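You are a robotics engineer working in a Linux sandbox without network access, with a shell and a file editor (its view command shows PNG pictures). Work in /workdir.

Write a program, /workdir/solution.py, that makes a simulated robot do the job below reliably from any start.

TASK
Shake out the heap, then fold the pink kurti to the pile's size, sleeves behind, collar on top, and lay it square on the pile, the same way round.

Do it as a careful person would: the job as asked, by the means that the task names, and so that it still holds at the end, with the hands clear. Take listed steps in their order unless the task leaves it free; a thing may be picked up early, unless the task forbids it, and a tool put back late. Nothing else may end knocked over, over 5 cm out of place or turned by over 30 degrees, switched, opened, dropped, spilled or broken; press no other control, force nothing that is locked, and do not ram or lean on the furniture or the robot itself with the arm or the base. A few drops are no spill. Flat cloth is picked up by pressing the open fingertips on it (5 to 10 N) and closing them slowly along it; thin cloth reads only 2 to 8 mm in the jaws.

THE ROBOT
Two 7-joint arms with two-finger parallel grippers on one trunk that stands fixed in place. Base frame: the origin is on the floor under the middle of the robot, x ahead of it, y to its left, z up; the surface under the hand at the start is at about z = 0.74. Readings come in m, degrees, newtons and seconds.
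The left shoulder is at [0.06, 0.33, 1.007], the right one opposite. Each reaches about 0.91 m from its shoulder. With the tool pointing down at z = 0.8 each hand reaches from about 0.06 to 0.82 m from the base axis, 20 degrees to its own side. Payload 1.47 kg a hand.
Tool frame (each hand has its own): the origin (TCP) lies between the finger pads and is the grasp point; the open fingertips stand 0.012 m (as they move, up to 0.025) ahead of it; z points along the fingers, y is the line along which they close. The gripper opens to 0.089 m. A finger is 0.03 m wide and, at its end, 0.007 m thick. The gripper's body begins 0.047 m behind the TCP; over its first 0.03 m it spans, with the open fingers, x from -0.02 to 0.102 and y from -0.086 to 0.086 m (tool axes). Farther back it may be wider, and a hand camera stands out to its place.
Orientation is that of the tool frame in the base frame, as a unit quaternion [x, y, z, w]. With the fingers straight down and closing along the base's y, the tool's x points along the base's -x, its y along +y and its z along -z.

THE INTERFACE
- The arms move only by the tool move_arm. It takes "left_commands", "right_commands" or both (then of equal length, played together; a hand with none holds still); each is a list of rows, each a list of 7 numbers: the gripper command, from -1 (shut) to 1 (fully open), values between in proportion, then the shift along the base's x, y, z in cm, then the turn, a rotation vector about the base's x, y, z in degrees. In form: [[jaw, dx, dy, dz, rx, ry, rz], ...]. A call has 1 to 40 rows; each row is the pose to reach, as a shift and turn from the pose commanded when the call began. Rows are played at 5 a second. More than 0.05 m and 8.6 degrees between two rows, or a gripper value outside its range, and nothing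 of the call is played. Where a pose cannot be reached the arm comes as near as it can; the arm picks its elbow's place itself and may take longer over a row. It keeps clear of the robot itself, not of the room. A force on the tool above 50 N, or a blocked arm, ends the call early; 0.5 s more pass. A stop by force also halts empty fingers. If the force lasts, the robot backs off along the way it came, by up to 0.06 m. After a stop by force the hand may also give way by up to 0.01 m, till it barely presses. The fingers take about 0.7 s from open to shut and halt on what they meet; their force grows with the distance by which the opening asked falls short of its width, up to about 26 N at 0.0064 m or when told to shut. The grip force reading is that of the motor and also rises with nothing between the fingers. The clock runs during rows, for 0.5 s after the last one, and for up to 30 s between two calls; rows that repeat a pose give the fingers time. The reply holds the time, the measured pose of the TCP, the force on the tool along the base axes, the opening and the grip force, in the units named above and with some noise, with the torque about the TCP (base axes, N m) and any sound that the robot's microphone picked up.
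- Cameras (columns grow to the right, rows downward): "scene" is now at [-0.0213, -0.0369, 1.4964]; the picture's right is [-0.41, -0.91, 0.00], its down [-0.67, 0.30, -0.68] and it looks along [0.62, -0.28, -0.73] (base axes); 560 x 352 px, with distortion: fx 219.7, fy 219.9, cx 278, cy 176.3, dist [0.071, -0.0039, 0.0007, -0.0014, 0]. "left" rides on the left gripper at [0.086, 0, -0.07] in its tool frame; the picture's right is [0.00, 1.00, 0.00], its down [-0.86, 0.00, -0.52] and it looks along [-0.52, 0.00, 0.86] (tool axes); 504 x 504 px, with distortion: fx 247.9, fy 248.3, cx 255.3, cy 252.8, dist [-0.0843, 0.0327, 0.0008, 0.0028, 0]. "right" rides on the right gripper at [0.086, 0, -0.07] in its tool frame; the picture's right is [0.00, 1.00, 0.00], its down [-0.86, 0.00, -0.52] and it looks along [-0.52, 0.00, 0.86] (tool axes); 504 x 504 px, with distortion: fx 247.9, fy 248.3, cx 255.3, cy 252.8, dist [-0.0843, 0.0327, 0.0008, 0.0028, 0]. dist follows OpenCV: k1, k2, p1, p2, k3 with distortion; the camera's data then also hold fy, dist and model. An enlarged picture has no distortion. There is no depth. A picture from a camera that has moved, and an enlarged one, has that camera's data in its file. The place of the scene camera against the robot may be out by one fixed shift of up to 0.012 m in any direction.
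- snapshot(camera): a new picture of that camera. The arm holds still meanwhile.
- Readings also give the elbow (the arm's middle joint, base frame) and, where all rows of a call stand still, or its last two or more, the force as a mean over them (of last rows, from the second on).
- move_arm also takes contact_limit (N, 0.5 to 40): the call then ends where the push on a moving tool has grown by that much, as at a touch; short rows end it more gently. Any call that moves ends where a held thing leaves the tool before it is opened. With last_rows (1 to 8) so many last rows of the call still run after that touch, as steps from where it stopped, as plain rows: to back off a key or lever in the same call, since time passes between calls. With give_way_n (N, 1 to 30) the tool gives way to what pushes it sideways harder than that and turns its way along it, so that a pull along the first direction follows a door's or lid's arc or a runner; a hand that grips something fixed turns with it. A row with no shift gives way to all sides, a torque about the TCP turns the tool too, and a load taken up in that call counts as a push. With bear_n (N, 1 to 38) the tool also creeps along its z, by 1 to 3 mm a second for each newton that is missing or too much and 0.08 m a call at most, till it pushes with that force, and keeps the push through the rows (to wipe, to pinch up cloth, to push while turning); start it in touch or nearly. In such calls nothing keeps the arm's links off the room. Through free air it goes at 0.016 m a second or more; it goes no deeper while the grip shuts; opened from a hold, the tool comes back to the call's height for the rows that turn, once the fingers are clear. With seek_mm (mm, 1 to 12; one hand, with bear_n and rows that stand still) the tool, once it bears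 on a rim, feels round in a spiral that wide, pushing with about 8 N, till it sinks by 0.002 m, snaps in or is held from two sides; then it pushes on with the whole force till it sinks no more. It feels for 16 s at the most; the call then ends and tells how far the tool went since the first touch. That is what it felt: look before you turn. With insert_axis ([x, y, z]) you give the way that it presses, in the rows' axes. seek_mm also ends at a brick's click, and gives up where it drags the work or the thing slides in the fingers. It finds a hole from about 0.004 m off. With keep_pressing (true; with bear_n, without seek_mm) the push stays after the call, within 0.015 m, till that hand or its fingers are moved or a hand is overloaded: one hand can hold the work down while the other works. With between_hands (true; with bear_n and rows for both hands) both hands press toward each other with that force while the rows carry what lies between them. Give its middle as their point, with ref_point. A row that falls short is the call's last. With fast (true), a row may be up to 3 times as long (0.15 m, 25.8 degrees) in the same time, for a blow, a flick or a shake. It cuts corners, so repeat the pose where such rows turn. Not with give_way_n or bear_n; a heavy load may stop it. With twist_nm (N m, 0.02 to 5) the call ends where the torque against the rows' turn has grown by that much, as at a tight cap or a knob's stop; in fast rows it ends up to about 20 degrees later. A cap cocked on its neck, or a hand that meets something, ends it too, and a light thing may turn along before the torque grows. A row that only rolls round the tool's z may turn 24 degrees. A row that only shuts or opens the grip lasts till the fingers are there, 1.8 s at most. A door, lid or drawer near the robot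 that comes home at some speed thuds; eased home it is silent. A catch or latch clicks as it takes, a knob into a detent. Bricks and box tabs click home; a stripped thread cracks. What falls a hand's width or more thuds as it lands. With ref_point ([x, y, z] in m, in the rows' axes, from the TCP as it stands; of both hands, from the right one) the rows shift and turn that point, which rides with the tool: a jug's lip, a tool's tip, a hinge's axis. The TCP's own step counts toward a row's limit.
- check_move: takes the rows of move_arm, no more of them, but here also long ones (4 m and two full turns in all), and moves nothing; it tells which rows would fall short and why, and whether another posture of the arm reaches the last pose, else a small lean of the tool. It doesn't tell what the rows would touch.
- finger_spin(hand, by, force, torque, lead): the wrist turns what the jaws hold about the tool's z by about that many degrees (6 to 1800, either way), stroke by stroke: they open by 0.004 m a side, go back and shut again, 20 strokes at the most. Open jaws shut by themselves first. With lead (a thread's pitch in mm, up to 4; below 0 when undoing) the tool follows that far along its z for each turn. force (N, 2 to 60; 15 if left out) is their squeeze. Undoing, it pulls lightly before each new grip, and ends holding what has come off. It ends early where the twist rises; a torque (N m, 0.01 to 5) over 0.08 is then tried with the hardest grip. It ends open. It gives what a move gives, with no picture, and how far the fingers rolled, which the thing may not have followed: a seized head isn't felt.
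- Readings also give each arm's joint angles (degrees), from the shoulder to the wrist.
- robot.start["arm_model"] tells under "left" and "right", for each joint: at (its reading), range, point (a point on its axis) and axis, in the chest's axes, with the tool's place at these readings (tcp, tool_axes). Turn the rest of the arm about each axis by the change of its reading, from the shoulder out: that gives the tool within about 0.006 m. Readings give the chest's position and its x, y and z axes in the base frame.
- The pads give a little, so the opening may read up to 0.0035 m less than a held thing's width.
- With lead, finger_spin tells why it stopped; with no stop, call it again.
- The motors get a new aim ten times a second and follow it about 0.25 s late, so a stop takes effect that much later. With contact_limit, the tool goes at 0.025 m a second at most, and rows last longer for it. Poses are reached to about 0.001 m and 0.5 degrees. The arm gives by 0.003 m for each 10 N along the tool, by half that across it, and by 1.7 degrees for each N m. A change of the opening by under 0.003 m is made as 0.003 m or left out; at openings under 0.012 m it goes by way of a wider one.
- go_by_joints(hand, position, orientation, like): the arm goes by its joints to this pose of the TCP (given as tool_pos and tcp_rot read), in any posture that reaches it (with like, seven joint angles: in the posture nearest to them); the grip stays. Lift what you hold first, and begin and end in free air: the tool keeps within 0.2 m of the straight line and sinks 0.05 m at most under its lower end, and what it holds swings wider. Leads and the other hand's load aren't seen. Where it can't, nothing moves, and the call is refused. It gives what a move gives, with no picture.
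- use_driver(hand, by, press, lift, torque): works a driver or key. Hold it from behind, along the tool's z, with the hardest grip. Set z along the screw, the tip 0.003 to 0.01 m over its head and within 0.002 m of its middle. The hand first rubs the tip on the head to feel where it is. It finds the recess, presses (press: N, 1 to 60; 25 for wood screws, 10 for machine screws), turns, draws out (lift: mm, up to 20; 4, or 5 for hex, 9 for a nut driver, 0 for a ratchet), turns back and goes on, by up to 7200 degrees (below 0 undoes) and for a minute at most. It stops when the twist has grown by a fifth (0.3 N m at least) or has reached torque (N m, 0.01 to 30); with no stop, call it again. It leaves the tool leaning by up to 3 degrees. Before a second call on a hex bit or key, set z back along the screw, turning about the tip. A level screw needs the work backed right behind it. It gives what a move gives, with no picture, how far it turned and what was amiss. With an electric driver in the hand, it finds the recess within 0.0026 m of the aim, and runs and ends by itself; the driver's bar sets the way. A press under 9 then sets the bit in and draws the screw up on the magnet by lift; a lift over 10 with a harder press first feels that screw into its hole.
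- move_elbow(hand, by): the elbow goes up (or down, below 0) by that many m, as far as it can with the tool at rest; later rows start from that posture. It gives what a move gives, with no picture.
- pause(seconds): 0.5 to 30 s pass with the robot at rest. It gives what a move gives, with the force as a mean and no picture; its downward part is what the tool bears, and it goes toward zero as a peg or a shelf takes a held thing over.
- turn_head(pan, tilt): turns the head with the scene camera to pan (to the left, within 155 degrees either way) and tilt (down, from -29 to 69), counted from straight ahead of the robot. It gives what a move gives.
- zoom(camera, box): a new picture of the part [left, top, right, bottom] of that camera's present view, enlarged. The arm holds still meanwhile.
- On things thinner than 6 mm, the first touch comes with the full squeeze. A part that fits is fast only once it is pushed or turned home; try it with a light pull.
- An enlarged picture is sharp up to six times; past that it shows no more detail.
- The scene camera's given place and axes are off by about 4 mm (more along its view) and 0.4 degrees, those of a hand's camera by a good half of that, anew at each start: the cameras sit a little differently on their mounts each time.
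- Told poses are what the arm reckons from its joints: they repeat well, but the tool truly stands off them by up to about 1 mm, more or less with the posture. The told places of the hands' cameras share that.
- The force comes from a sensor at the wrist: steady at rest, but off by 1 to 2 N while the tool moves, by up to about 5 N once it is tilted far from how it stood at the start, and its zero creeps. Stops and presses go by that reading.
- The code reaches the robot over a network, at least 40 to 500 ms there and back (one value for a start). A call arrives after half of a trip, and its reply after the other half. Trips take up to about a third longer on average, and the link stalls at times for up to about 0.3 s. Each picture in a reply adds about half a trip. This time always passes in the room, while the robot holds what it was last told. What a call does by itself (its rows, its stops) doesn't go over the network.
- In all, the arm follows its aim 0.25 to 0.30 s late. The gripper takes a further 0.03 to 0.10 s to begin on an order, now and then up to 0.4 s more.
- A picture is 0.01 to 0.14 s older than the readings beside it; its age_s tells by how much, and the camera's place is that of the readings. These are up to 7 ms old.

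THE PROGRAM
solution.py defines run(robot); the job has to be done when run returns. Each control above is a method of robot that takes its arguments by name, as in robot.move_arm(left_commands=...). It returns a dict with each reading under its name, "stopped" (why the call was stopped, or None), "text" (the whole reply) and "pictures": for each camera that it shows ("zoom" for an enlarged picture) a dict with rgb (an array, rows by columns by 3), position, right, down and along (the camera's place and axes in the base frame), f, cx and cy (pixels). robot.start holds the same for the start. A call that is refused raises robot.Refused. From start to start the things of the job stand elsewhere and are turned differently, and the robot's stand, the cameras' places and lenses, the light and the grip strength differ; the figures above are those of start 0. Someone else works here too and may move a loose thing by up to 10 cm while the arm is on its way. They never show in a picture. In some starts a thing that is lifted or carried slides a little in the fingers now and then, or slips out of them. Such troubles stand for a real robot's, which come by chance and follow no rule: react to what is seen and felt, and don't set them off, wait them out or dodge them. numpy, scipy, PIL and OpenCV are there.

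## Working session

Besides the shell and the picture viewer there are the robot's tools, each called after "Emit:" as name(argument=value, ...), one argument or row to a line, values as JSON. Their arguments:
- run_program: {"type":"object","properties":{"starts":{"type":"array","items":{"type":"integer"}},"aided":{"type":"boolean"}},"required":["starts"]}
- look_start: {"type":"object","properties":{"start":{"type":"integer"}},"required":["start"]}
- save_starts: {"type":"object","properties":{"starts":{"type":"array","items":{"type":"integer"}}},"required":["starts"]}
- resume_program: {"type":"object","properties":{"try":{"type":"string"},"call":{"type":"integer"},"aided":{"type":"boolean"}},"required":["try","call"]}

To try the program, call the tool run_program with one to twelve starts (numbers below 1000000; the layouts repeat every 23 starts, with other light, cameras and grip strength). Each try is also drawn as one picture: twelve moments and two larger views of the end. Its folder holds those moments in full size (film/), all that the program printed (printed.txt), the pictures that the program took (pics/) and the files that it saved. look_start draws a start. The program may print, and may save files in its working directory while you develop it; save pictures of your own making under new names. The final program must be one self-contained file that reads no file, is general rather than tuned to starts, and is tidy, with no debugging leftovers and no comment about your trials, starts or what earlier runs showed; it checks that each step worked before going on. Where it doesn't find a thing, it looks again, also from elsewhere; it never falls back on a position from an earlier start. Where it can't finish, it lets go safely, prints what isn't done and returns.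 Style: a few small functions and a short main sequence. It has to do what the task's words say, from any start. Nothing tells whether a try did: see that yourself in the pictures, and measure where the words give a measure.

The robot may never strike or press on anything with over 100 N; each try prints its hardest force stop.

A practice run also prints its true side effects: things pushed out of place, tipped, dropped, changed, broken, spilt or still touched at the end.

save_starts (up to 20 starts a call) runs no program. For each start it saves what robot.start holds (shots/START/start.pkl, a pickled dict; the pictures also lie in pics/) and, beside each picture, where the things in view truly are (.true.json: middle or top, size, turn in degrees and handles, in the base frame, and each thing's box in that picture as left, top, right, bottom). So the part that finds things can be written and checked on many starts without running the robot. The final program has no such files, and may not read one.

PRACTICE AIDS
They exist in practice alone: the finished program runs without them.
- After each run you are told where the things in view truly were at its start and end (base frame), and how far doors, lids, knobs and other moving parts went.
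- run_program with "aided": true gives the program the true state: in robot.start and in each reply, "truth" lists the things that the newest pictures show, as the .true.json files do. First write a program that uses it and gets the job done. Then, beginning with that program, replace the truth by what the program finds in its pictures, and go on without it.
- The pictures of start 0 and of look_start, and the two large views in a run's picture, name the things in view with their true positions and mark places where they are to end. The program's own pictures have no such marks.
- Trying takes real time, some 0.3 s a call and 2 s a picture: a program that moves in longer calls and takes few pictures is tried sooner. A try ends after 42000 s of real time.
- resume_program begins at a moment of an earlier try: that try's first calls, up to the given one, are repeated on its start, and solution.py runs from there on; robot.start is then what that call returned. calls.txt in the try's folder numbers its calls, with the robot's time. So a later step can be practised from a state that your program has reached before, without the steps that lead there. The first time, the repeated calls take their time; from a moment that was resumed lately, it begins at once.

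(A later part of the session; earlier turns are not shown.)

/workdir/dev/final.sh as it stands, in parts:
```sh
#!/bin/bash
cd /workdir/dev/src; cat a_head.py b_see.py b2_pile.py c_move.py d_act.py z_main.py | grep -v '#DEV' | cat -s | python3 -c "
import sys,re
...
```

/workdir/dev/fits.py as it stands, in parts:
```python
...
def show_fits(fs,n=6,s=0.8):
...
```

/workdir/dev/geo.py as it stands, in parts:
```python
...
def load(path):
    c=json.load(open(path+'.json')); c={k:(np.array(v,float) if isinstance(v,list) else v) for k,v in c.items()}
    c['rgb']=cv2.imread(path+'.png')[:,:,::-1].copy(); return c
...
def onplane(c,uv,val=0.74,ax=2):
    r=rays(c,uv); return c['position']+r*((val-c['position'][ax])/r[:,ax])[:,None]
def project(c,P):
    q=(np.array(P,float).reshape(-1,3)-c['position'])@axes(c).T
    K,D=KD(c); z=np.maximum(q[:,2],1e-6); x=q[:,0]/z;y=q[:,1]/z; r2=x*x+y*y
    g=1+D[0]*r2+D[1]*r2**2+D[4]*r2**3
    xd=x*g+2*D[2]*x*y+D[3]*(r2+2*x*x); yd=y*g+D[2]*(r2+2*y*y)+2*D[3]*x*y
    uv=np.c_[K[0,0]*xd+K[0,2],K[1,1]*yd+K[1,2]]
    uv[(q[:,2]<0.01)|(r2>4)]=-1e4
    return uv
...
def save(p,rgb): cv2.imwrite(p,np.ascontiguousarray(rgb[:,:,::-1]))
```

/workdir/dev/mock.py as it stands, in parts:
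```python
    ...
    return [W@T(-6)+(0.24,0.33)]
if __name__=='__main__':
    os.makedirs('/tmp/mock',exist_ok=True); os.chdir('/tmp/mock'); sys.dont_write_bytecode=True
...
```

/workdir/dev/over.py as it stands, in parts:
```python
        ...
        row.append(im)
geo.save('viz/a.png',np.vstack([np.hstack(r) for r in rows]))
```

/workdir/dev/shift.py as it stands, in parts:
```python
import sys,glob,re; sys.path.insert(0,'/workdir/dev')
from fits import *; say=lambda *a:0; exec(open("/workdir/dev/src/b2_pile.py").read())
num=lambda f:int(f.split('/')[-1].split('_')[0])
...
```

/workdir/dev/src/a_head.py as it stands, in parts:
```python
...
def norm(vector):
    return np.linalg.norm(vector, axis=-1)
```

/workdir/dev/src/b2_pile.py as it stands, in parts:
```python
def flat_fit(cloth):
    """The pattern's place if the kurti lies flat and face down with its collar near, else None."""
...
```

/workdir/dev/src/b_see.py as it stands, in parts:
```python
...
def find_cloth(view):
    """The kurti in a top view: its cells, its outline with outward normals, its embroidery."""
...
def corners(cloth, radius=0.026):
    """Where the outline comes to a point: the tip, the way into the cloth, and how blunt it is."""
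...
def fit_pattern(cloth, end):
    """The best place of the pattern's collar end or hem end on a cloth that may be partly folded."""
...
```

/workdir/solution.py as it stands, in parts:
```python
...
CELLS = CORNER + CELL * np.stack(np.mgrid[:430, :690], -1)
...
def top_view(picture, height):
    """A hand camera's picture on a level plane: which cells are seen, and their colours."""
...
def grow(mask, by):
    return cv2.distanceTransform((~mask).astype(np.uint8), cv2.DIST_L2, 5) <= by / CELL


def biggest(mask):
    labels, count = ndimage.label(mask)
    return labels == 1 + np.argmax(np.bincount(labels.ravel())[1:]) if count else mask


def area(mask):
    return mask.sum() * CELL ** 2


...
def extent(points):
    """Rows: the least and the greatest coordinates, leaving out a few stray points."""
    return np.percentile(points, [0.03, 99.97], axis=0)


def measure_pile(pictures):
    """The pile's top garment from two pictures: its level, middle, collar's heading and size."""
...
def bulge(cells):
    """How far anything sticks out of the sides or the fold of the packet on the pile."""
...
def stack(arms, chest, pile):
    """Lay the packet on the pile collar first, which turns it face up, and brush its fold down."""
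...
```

View /workdir/runs/023_start107/film.png

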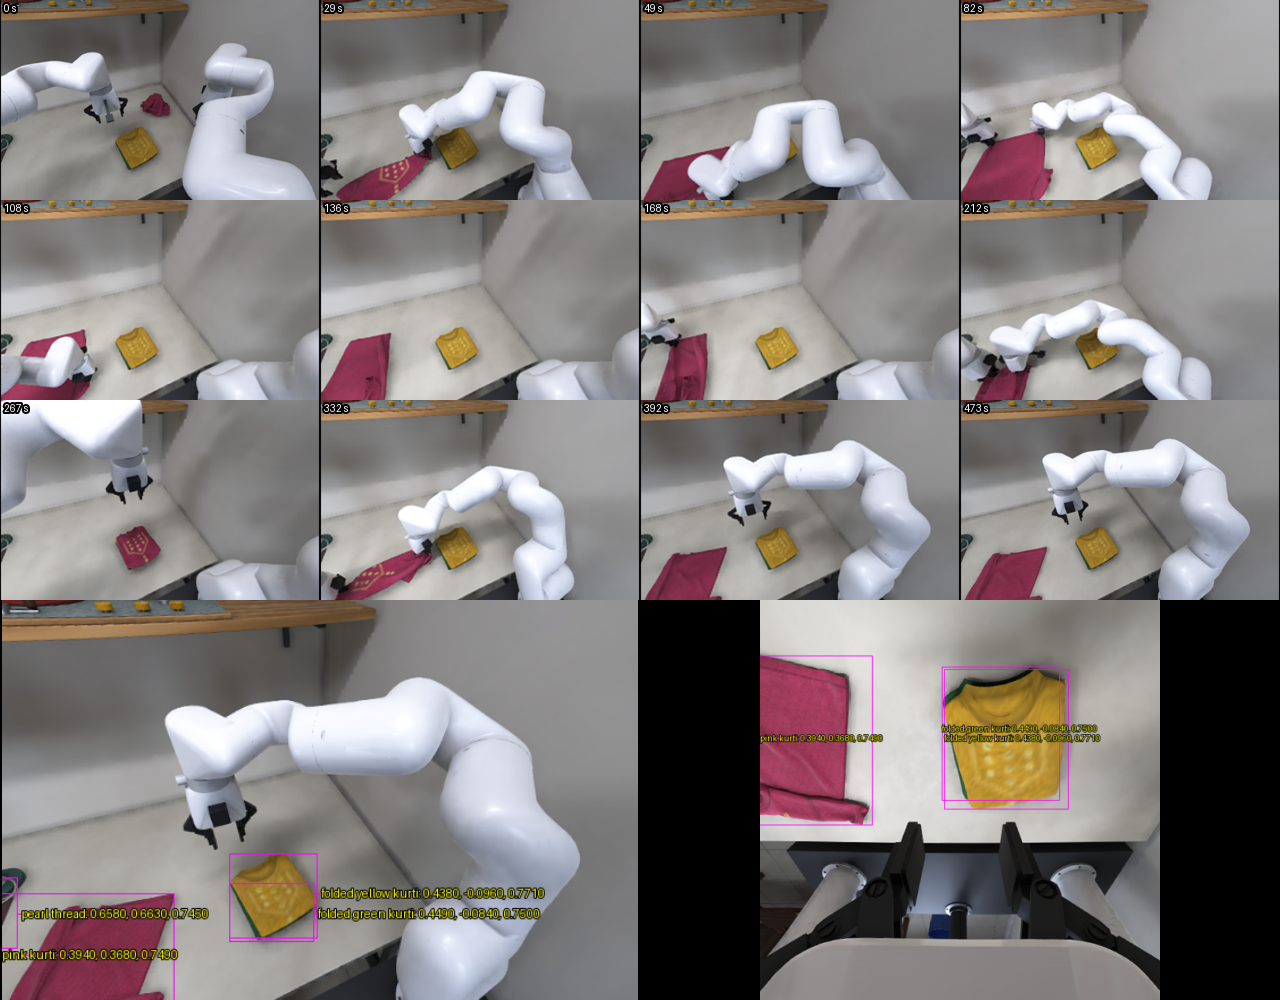

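```bash
cd /workdir; cat dev/geo.py | head -40; ls runs/023_start107/pics | grep -c png; ls runs/023_start107/pics | grep png | tr '\n' ' '; cat > dev/judge.py <<'E'
# usage: judge.py RUN -> final top views with the pile's true outline, and measures
import sys,glob,re,json; sys.path.insert(0,'/workdir/dev'); sys.path.insert(0,'/workdir'); sys.dont_write_bytecode=True
import geo, numpy as np, cv2
import solution as S
from scipy import ndimage
def pic(f): return geo.load(f[:-4])
def rgbtop(c,z,pile,half=0.17,res=0.001):
    g=np.stack(np.mgrid[half:-half:-res,half:-half:-res],-1); P=pile.place(g.reshape(-1,2))
    uv=geo.project(c,np.c_[P,np.full(len(P),z)]).reshape(g.shape).astype(np.float32)
    return cv2.remap(np.asarray(c['rgb']),uv[...,0],uv[...,1],cv2.INTER_CUBIC)
def stacks(d):
    fs=sorted(glob.glob(d+'/pics/*_left.png'),key=lambda f:int(f.split('/')[-1].split('_')[0])); cs=[pic(f) for f in fs]; out=[]
    for i,c in enumerate(cs):
        if c['position'][1]<-0.02 and i>=3 and abs(c['position'][1]+0.18)>0.012 and cs[i-1]['position'][1]>0.1 and cs[i-2]['position'][1]<0.1:
            pile=S.measure_pile(cs[i-3:i-1])
            if pile: out.append((fs[i],c,pile,cs[i-1]))
    return out
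def measures(c,pile):
    view=S.top_view(c,pile.level+0.02); mask=ndimage.binary_fill_holes(S.biggest(view.pink)); st=view.warm&ndimage.binary_erosion(mask,iterations=3)
    cells=pile.own(S.CELLS[mask]); over=S.extent(cells)*[[-1],[1]]-np.array([pile.length,pile.width])/2
    aside=pile.own(S.CELLS[st])[:,1].mean()-S.extent(cells)[:,1].mean(); found=np.ptp(S.extent(cells),axis=0)
    return dict(over=(1000*over.T.ravel()).round().astype(int).tolist(),size=(1000*(found-(pile.length,pile.width))).round().astype(int).tolist(),fill=round(len(cells)*S.CELL**2/found.prod(),2),bulge=round(1000*S.bulge(cells)),aside=round(1000*aside),bare=round(1e4*S.area(view.yellow&~S.grow(mask,0.024)),1))
if __name__=='__main__':
    ims=[]
    for run in sys.argv[1:]:
      for d in sorted(glob.glob(f'runs/{run}*')):
        for f,c,pile,_ in stacks(d):
            m=measures(c,pile); n=d.split('start')[1]+':'+f.split('/')[-1][:3]; print(n,m,'pile',pile.origin.round(3),round(pile.angle),round(pile.length,3),round(pile.width,3),round(pile.level,3))
            im=rgbtop(c,pile.level+0.02,pile).copy(); cv2.rectangle(im,(170-95,170-115),(170+95,170+115),(0,255,0),1); cv2.putText(im,n,(3,14),0,0.5,(0,0,200),1); ims.append(im)
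    k=5 if len(ims)>12 else 4; ims+=[ims[0]*0]*(-len(ims)%k); geo.save('viz/a.png',np.vstack([np.hstack(ims[i:i+k]) for i in range(0,len(ims),k)]))
E
python3 dev/judge.py 023
```

```text
import numpy as np, cv2, json, pickle
def load(path):
    c=json.load(open(path+'.json')); c={k:(np.array(v,float) if isinstance(v,list) else v) for k,v in c.items()}
    c['rgb']=cv2.imread(path+'.png')[:,:,::-1].copy(); return c
def KD(c):
    return np.array([[c['f'],0,c['cx']],[0,c.get('fy',c['f']),c['cy']],[0,0,1.]]), np.array(c.get('dist',np.zeros(5)),float)
def axes(c): return np.array([c['right'],c['down'],c['along']],float)
def rays(c,uv):
    K,D=KD(c); n=cv2.undistortPoints(np.array(uv,float).reshape(-1,1,2),K,D).reshape(-1,2)
    return np.c_[n,np.ones(len(n))]@axes(c)
def onplane(c,uv,val=0.74,ax=2):
    r=rays(c,uv); return c['position']+r*((val-c['position'][ax])/r[:,ax])[:,None]
def project(c,P):
    q=(np.array(P,float).reshape(-1,3)-c['position'])@axes(c).T
    K,D=KD(c); z=np.maximum(q[:,2],1e-6); x=q[:,0]/z;y=q[:,1]/z; r2=x*x+y*y
    g=1+D[0]*r2+D[1]*r2**2+D[4]*r2**3
    xd=x*g+2*D[2]*x*y+D[3]*(r2+2*x*x); yd=y*g+D[2]*(r2+2*y*y)+2*D[3]*x*y
    uv=np.c_[K[0,0]*xd+K[0,2],K[1,1]*yd+K[1,2]]
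    uv[(q[:,2]<0.01)|(r2>4)]=-1e4
    return uv
def ortho(c,x0=0.15,x1=0.95,y0=-0.55,y1=1.0,res=0.002,z=0.74):
    xs=np.arange(x1,x0,-res); ys=np.arange(y1,y0,-res)
    X,Y=np.meshgrid(xs,ys,indexing='ij')
    uv=project(c,np.c_[X.ravel(),Y.ravel(),np.full(X.size,z)]).reshape(*X.shape,2).astype(np.float32)
    return cv2.remap(c['rgb'],uv[...,0],uv[...,1],cv2.INTER_CUBIC)
def grid(im,x1=0.95,y1=1.0,res=0.002,step=0.1):
    im=im.copy()
    for x in np.arange(0,1.2,step):
        r=int(round((x1-x)/res))
        if 0<=r<im.shape[0]: cv2.line(im,(0,r),(8,r),(0,0,255),1); cv2.putText(im,'%.2f'%x,(10,r+4),0,0.35,(0,0,255),1)
    for y in np.arange(-1,1.2,step):
        q=int(round((y1-y)/res))
        if 0<=q<im.shape[1]: cv2.line(im,(q,0),(q,8),(0,0,255),1); cv2.putText(im,'%.2f'%y,(q-12,20),0,0.35,(0,0,255),1)
    for x in np.arange(0,1.2,step):
        for y in np.arange(-1,1.2,step):
            cv2.circle(im,(int(round((y1-y)/res)),int(round((x1-x)/res))),1,(0,0,255),-1)
    return im
def save(p,rgb): cv2.imwrite(p,np.ascontiguousarray(rgb[:,:,::-1]))
39
000_left.png 000_right.png 000_scene.png 002_right.png 016_left.png 034_left.png 048_left.png 053_left.png 055_left.png 058_left.png 069_left.png 080_left.png 089_left.png 099_left.png 109_left.png 111_left.png 113_left.png 116_left.png 154_left.png 161_left.png 163_right.png 165_right.png 179_right.png 191_left.png 205_left.png 218_left.png 224_left.png 229_left.png 234_left.png 239_left.png 245_left.png 250_left.png 255_left.png 261_left.png 266_left.png 271_left.png 276_left.png 282_left.png 287_left.png 100:158 {'over': [11, 0, 10, -2], 'size': [11, 8], 'fill': np.float64(0.86), 'bulge': 12, 'aside': -1, 'bare': np.float64(0.0)} pile [ 0.447 -0.098] 28 0.228 0.19 0.77
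101:158 {'over': [8, -7, -3, -2], 'size': [1, -5], 'fill': np.float64(0.9), 'bulge': 6, 'aside': -5, 'bare': np.float64(0.0)} pile [ 0.388 -0.091] -2 0.228 0.19 0.767
102:171 {'over': [12, -1, 1, 0], 'size': [11, 1], 'fill': np.float64(0.88), 'bulge': 8, 'aside': 1, 'bare': np.float64(0.0)} pile [ 0.433 -0.092] -17 0.23 0.189 0.77
103:169 {'over': [10, 2, -1, -5], 'size': [12, -5], 'fill': np.float64(0.89), 'bulge': 8, 'aside': 4, 'bare': np.float64(0.0)} pile [ 0.399 -0.143] -9 0.228 0.188 0.767
104:156 {'over': [17, -9, -6, 7], 'size': [7, 0], 'fill': np.float64(0.9), 'bulge': 7, 'aside': 0, 'bare': np.float64(0.0)} pile [ 0.414 -0.14 ] 14 0.227 0.189 0.776
104:327 {'over': [13, -6, 2, 1], 'size': [8, 3], 'fill': np.float64(0.9), 'bulge': 8, 'aside': 4, 'bare': np.float64(0.0)} pile [ 0.415 -0.14 ] 14 0.227 0.189 0.777
105:156 {'over': [19, -12, -7, 9], 'size': [7, 2], 'fill': np.float64(0.86), 'bulge': 13, 'aside': -8, 'bare': np.float64(0.0)} pile [ 0.439 -0.09 ] 8 0.227 0.19 0.773
105:366 {'over': [14, -4, 0, 3], 'size': [11, 3], 'fill': np.float64(0.9), 'bulge': 7, 'aside': -3, 'bare': np.float64(0.0)} pile [ 0.441 -0.091] 9 0.228 0.19 0.774
106:157 {'over': [9, 1, 0, -2], 'size': [10, -2], 'fill': np.float64(0.89), 'bulge': 6, 'aside': 1, 'bare': np.float64(0.9)} pile [ 0.434 -0.116] -13 0.228 0.188 0.773
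107:154 {'over': [15, -11, -4, 1], 'size': [4, -4], 'fill': np.float64(0.9), 'bulge': 6, 'aside': -2, 'bare': np.float64(0.0)} pile [ 0.435 -0.099] 11 0.228 0.189 0.766
108:392 {'over': [2, 10, 2, 2], 'size': [12, 4], 'fill': np.float64(0.88), 'bulge': 6, 'aside': -3, 'bare': np.float64(0.0)} pile [ 0.413 -0.064] -23 0.228 0.19 0.775
109:157 {'over': [7, -2, -6, 1], 'size': [5, -5], 'fill': np.float64(0.92), 'bulge': 3, 'aside': -4, 'bare': np.float64(0.0)} pile [ 0.392 -0.117] -17 0.23 0.187 0.776
110:172 {'over': [7, 3, 10, -1], 'size': [9, 10], 'fill': np.float64(0.89), 'bulge': 11, 'aside': 9, 'bare': np.float64(0.0)} pile [ 0.444 -0.095] -10 0.228 0.19 0.774
111:155 {'over': [8, -6, 0, -1], 'size': [2, -1], 'fill': np.float64(0.88), 'bulge': 12, 'aside': 4, 'bare': np.float64(0.0)} pile [ 0.361 -0.105] -2 0.228 0.189 0.773
```

View /workdir/viz/a.png

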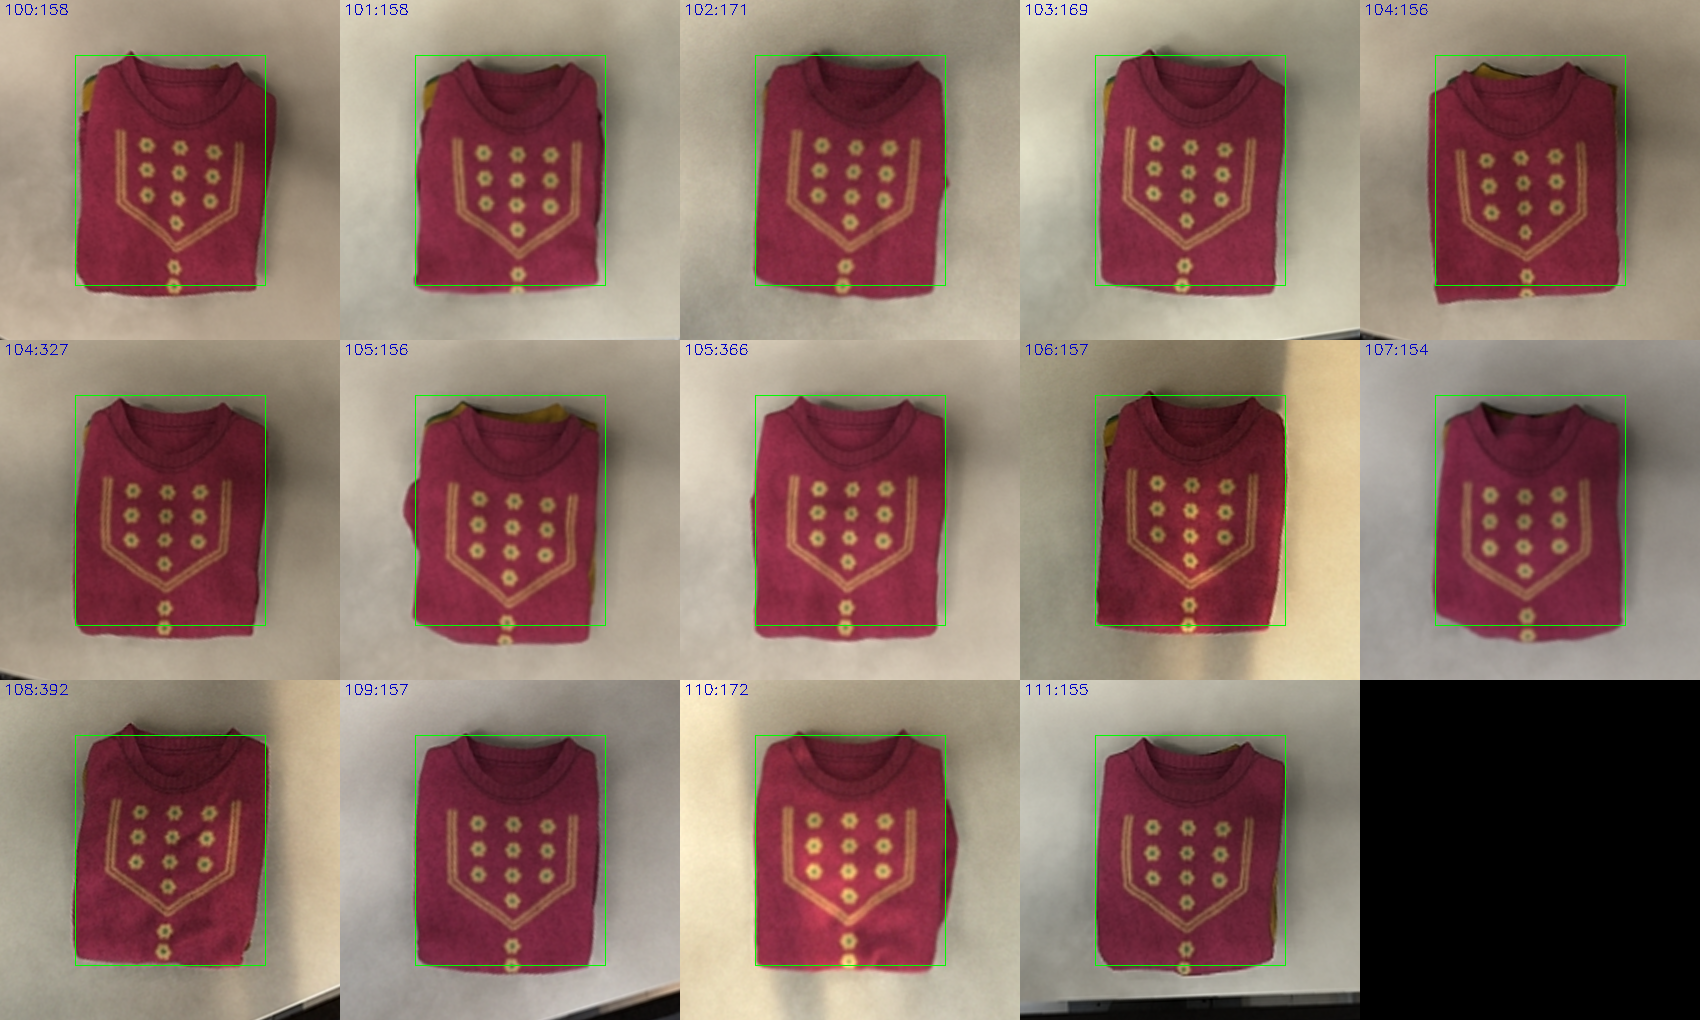

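```bash
cd /workdir; cat > dev/seq.py <<'E'
# usage: seq.py RUN_start firstpic lastpic -> surveys with fits
import sys,glob; sys.path.insert(0,'/workdir/dev')
from fits import *
exec(open('/workdir/dev/src/b2_pile.py').read().replace('say(','(lambda *a:0)('))
fs=[]
for a in sys.argv[1:]:
    d,lo,hi=a.split(':'); fs+=[f for f in sorted(glob.glob(f'runs/{d}/pics/*_left.png')+glob.glob(f'runs/{d}/pics/*_right.png')) if int(lo)<=int(f.split('/')[-1][:3])<=int(hi)]
show_fits(fs,n=6,s=0.8)
E
python3 dev/seq.py 023_start107:179:224 023_start108:10:300; python3 - <<'E'
import sys; sys.path.insert(0,'/workdir/dev'); sys.path.insert(0,'/workdir'); sys.dont_write_bytecode=True
import geo, numpy as np, solution as S
c=geo.load('runs/023_start107/pics/224_left'); cl=S.find_cloth(S.top_view(c,0.744))
hem,col=S.fit_pattern(cl,'hem'),S.fit_pattern(cl,'collar'); print(hem.score,hem.angle,hem.origin,col.score,col.angle)
near=[np.argmin(S.norm(cl.outline-hem.place((S.LENGTH+0.01,s*0.132)))) for s in (1,-1)]; print(cl.outline[near]-0.012*cl.normals[near])
print([(k.tip.round(3),round(k.blunt,2)) for k in S.corners(cl)])
E
cat runs/023_start108/calls.txt | sed -n 40,70p | tr '\n' ';'
```

```text
0.7615138287821637 75.75862970429114 [0.35649204 0.04892239] 0.31278611435941855 -94.9227465852141
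[[0.33449034 0.5046811 ]
 [0.58549526 0.41487762]]
[(array([0.324, 0.542]), np.float64(0.24)), (array([0.302, 0.19 ]), np.float64(0.3)), (array([0.546, 0.162]), np.float64(0.31)), (array([0.614, 0.416]), np.float64(0.31)), (array([0.266, 0.208]), np.float64(0.31))]
40 109.7 s move_arm;41 117.3 s move_arm;42 119.8 s move_arm;43 121.8 s move_arm;44 123.0 s move_arm;45 124.2 s move_arm;46 125.8 s move_arm;47 127.2 s move_arm;48 128.4 s move_arm;49 130.4 s move_arm;50 131.4 s move_arm;51 132.4 s move_arm;52 133.6 s move_arm;53 136.0 s move_arm;54 138.9 s move_arm;55 140.8 s move_arm;56 140.9 s snapshot;57 143.9 s move_arm;58 147.5 s move_arm;59 150.9 s move_arm;60 152.5 s move_arm;61 154.4 s move_arm;62 156.4 s move_arm;63 158.4 s move_arm;64 160.9 s move_arm;65 164.5 s move_arm;66 165.7 s move_arm;67 165.8 s snapshot;68 168.1 s move_arm;69 171.6 s move_arm;70 179.0 s move_arm;
```

View /workdir/viz/a.png

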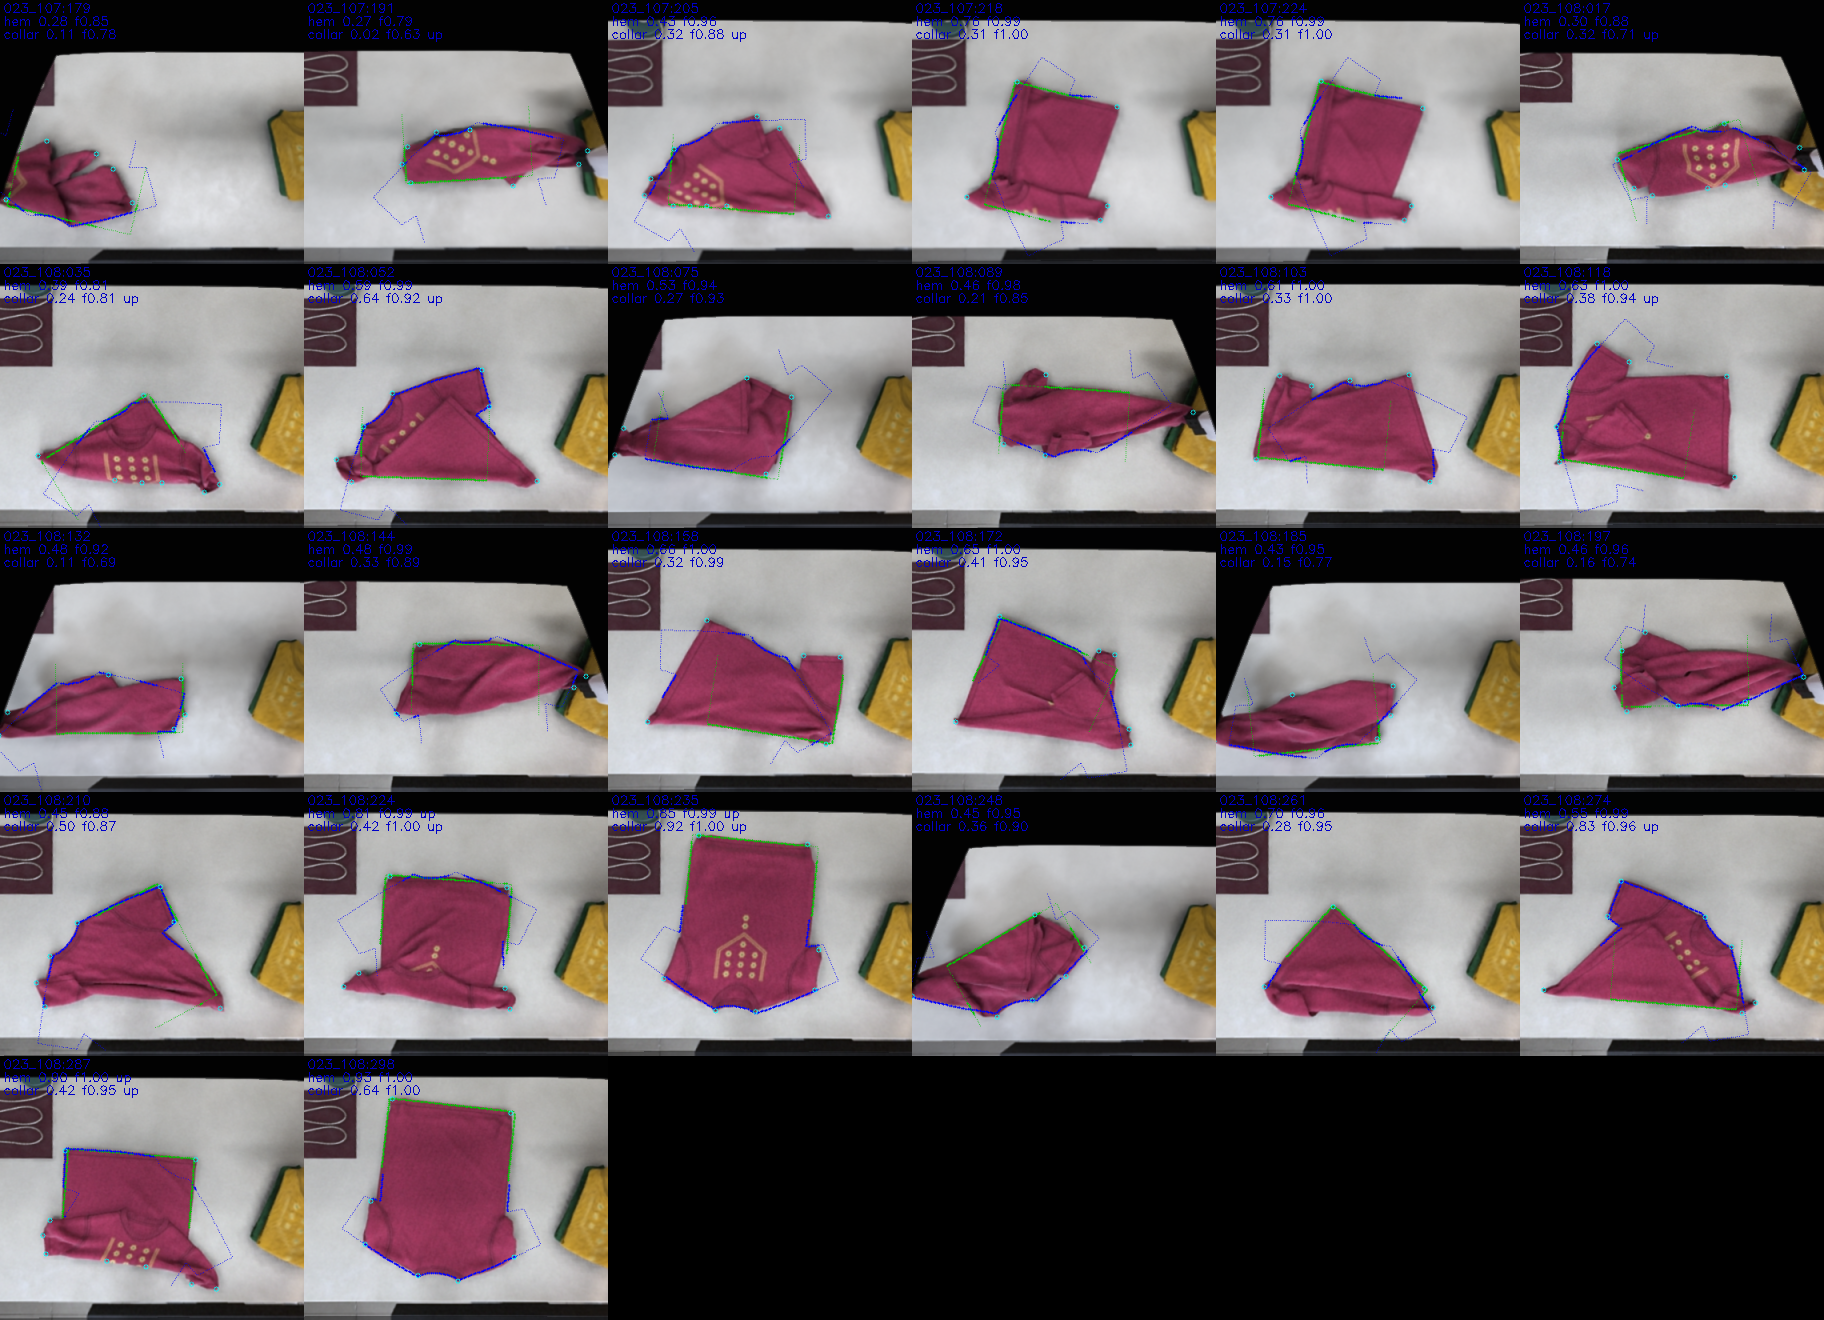

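View /workdir/runs/023_start108/film.png

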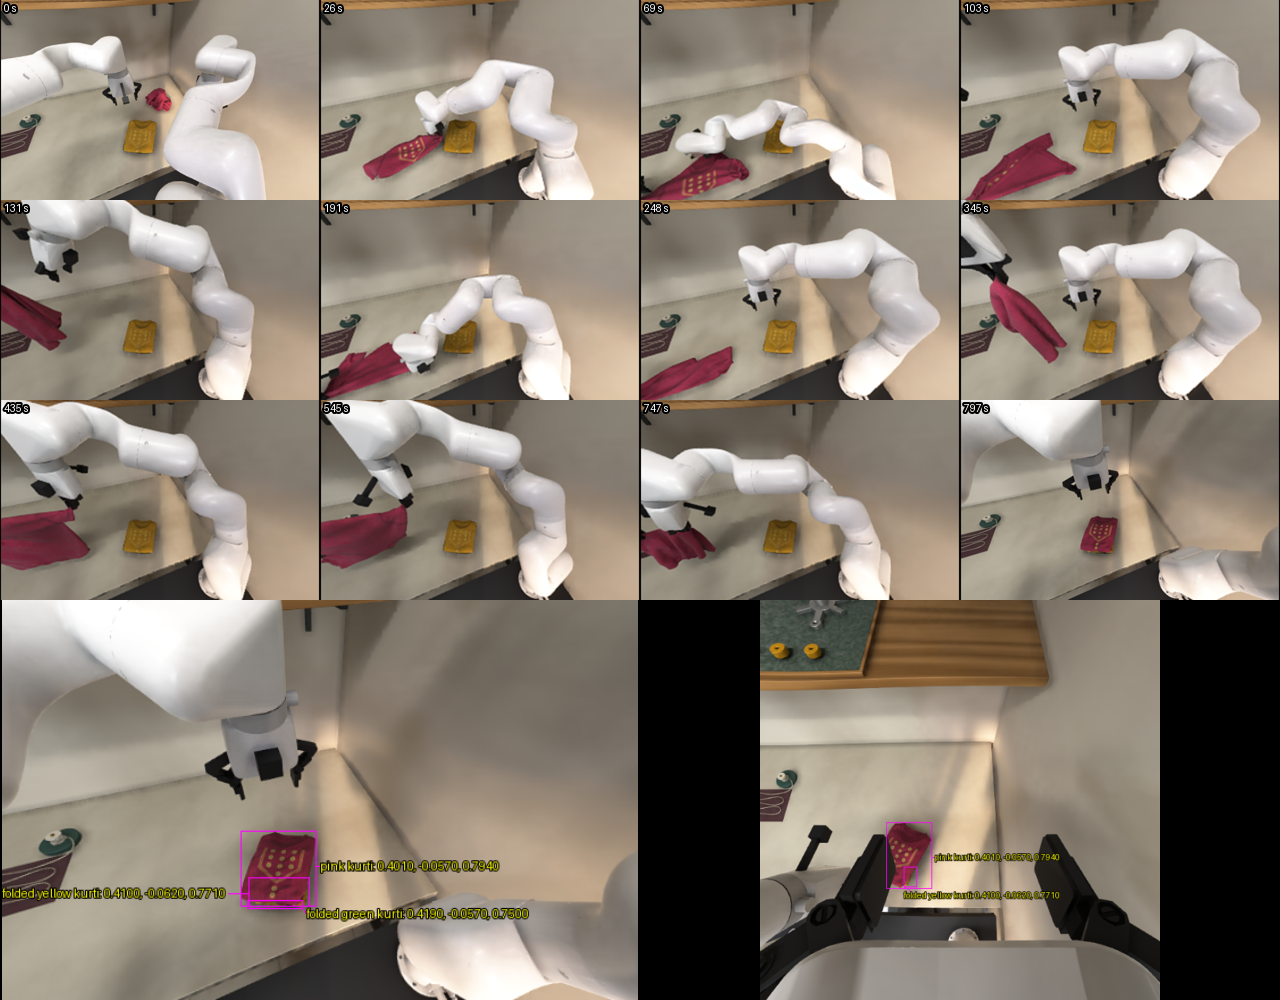

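```bash
cd /workdir; cat > dev/surv.py <<'E'
# collect all surveys that follow a two-hand lay, with fits
import sys,glob,pickle,json; sys.path.insert(0,'/workdir/dev'); sys.path.insert(0,'/workdir'); sys.dont_write_bytecode=True
import geo, numpy as np, solution as S
from multiprocessing import Pool
def one(f):
    j=json.load(open(f[:-4]+'.json'))
    if 'dist' not in j or abs(j['position'][1]-0.32)>0.15 or j['position'][2]<1.27: return None
    cl=S.find_cloth(S.top_view(geo.load(f[:-4]),0.744))
    if not cl or cl.middle[1]<0.1: return None
    w=np.ptp(cl.cells[:,1])
    if w<0.36: return None
    h,c=S.fit_pattern(cl,'hem'),S.fit_pattern(cl,'collar')
    return dict(f=f,w=w,area=len(cl.cells)*4e-6,hs=h.score,ha=h.angle,cs=c.score,ca=c.angle,up=c.face_up,flat=bool(S.flat_fit(cl)))
if __name__=='__main__':
    fs=[f for r in sys.argv[1:] for f in sorted(glob.glob(f'runs/{r}_*/pics/*_left.png'))]
    with Pool(4) as p: R=[r for r in p.map(one,fs,8) if r]
    pickle.dump(R,open('dev/surv.pkl','wb')); print(len(fs),len(R))
E
nproc; time python3 dev/surv.py 019 020 021 022 023; python3 - <<'E'
import pickle,numpy as np
R=pickle.load(open('/workdir/dev/surv.pkl','rb'))
print([ (r['f'].split('/')[1].replace('_start',':')+':'+r['f'].split('/')[-1][:3],round(r['hs'],2),round(r['ha'])) for r in R if r['hs']>0.62 and abs(r['ha'])>35])
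print(np.histogram([r['hs'] for r in R if abs(r['ha'])<35 and not r['flat']],np.arange(0.3,1.01,0.05)))
E
```

```text
2
1234 280
[('019:1:070', np.float64(0.63), 81), ('019:12:069', np.float64(0.62), 79), ('019:6:086', np.float64(0.63), 81), ('019:7:071', np.float64(0.64), 83), ('019:8:070', np.float64(0.64), 80), ('020:0:070', np.float64(0.66), 77), ('020:10:274', np.float64(0.63), 81), ('020:14:069', np.float64(0.63), 82), ('020:14:259', np.float64(0.62), 82), ('020:15:211', np.float64(0.64), 81), ('020:18:278', np.float64(0.64), 81), ('020:19:286', np.float64(0.64), 173), ('020:20:070', np.float64(0.63), 79), ('020:22:070', np.float64(0.66), 80), ('020:22:237', np.float64(0.64), 174), ('020:4:233', np.float64(0.63), 174), ('020:5:069', np.float64(0.65), 80), ('020:5:312', np.float64(0.65), -104), ('020:8:069', np.float64(0.62), 81), ('020:8:261', np.float64(0.66), 79), ('021:13:069', np.float64(0.63), 82), ('021:14:070', np.float64(0.63), -101), ('021:15:070', np.float64(0.62), 81), ('021:18:085', np.float64(0.63), 79), ('021:19:070', np.float64(0.63), 78), ('021:20:068', np.float64(0.63), 83), ('021:5:070', np.float64(0.64), -102), ('022:14:071', np.float64(0.64), 79), ('022:21:071', np.float64(0.63), 82), ('023:103:084', np.float64(0.63), 82), ('023:104:070', np.float64(0.62), 81), ('023:105:070', np.float64(0.63), 83), ('023:105:289', np.float64(0.63), 82), ('023:106:072', np.float64(0.68), 79), ('023:107:218', np.float64(0.76), 76), ('023:107:224', np.float64(0.76), 76), ('023:107:229', np.float64(0.76), 76), ('023:107:234', np.float64(0.76), 76), ('023:107:239', np.float64(0.76), 76), ('023:107:245', np.float64(0.76), 76), ('023:107:250', np.float64(0.76), 76), ('023:107:255', np.float64(0.76), 76), ('023:107:261', np.float64(0.76), 76), ('023:107:266', np.float64(0.76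), 76), ('023:107:271', np.float64(0.75), 76), ('023:107:276', np.float64(0.76), 76), ('023:107:282', np.float64(0.76), 76), ('023:107:287', np.float64(0.77), 76), ('023:108:118', np.float64(0.63), 171), ('023:108:158', np.float64(0.66), 171), ('023:108:261', np.float64(0.7), -42), ('023:109:071', np.float64(0.62), 83), ('023:110:035', np.float64(0.63), 176), ('023:111:070', np.float64(0.62), 81)]
(array([ 0,  1,  0,  2,  2,  1,  4,  2,  0,  0,  2,  3, 51, 17]), array([0.3 , 0.35, 0.4 , 0.45, 0.5 , 0.55, 0.6 , 0.65, 0.7 , 0.75, 0.8 ,
       0.85, 0.9 , 0.95, 1.  ]))
real	1m1.685s
user	1m57.336s
sys	0m4.379s
```

```bash
cd /workdir; cat > dev/chain.py <<'E'
# usage: chain.py RUN [starts] -> flat / strip / packet / stack for each attempt, in the chest's axes
import sys; sys.path.insert(0,'/workdir/dev')
from judge import *
def row(d,f,c,pile):
    fs=sorted(glob.glob(d+'/pics/*_left.png'),key=lambda f:int(f.split('/')[-1].split('_')[0])); i=fs.index(f)
    packet,strip=pic(fs[i-1]),pic(fs[i-5]); fit=None
    for k in range(i-6,0,-1):
        cl=S.find_cloth(S.top_view(pic(fs[k]),0.744))
        if cl and cl.middle[1]>0.1 and np.ptp(cl.cells[:,1])>0.35:
            fit=S.flat_fit(cl)
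            if fit: break
    def im(c,down,h0,h1=0.125):
        g=np.stack(np.mgrid[-h0:h0:0.001,-h1:h1:0.001],-1)+(down,0); P=fit.place(g.reshape(-1,2))
        uv=geo.project(c,np.c_[P,np.full(len(P),0.748)]).reshape(g.shape).astype(np.float32)
        o=cv2.remap(np.asarray(c['rgb']),uv[...,0],uv[...,1],cv2.INTER_CUBIC); o=(255*(o/255.)**0.7).astype(np.uint8)
        for x in (30,220): o[::4,x]=(0,255,0)
        return o[:,:250]
    a=im(strip,0.215,0.235); b=im(packet,0.115,0.135); e=rgbtop(c,pile.level+0.02,pile)[35:305,45:295].copy(); cv2.rectangle(e,(30,20),(220,250),(0,255,0),1)
    o=np.vstack([a,b,e]); cv2.putText(o,d.split('start')[1]+':'+f.split('/')[-1][:3],(3,14),0,0.5,(0,0,200),1); return o
if __name__=='__main__':
    ims=[]
    for d in sorted(glob.glob(f'runs/{sys.argv[1]}*')):
        if sys.argv[2:] and d.split('start')[1] not in sys.argv[2:]: continue
        for f,c,pile,_ in stacks(d): ims.append(row(d,f,c,pile))
    k=min(7,len(ims)); ims+=[ims[0]*0]*(-len(ims)%k); geo.save('viz/a.png',np.vstack([np.hstack(ims[i:i+k]) for i in range(0,len(ims),k)]))
E
python3 dev/chain.py 023 100 105 110 111 101 106
```

```text
(no output)
```

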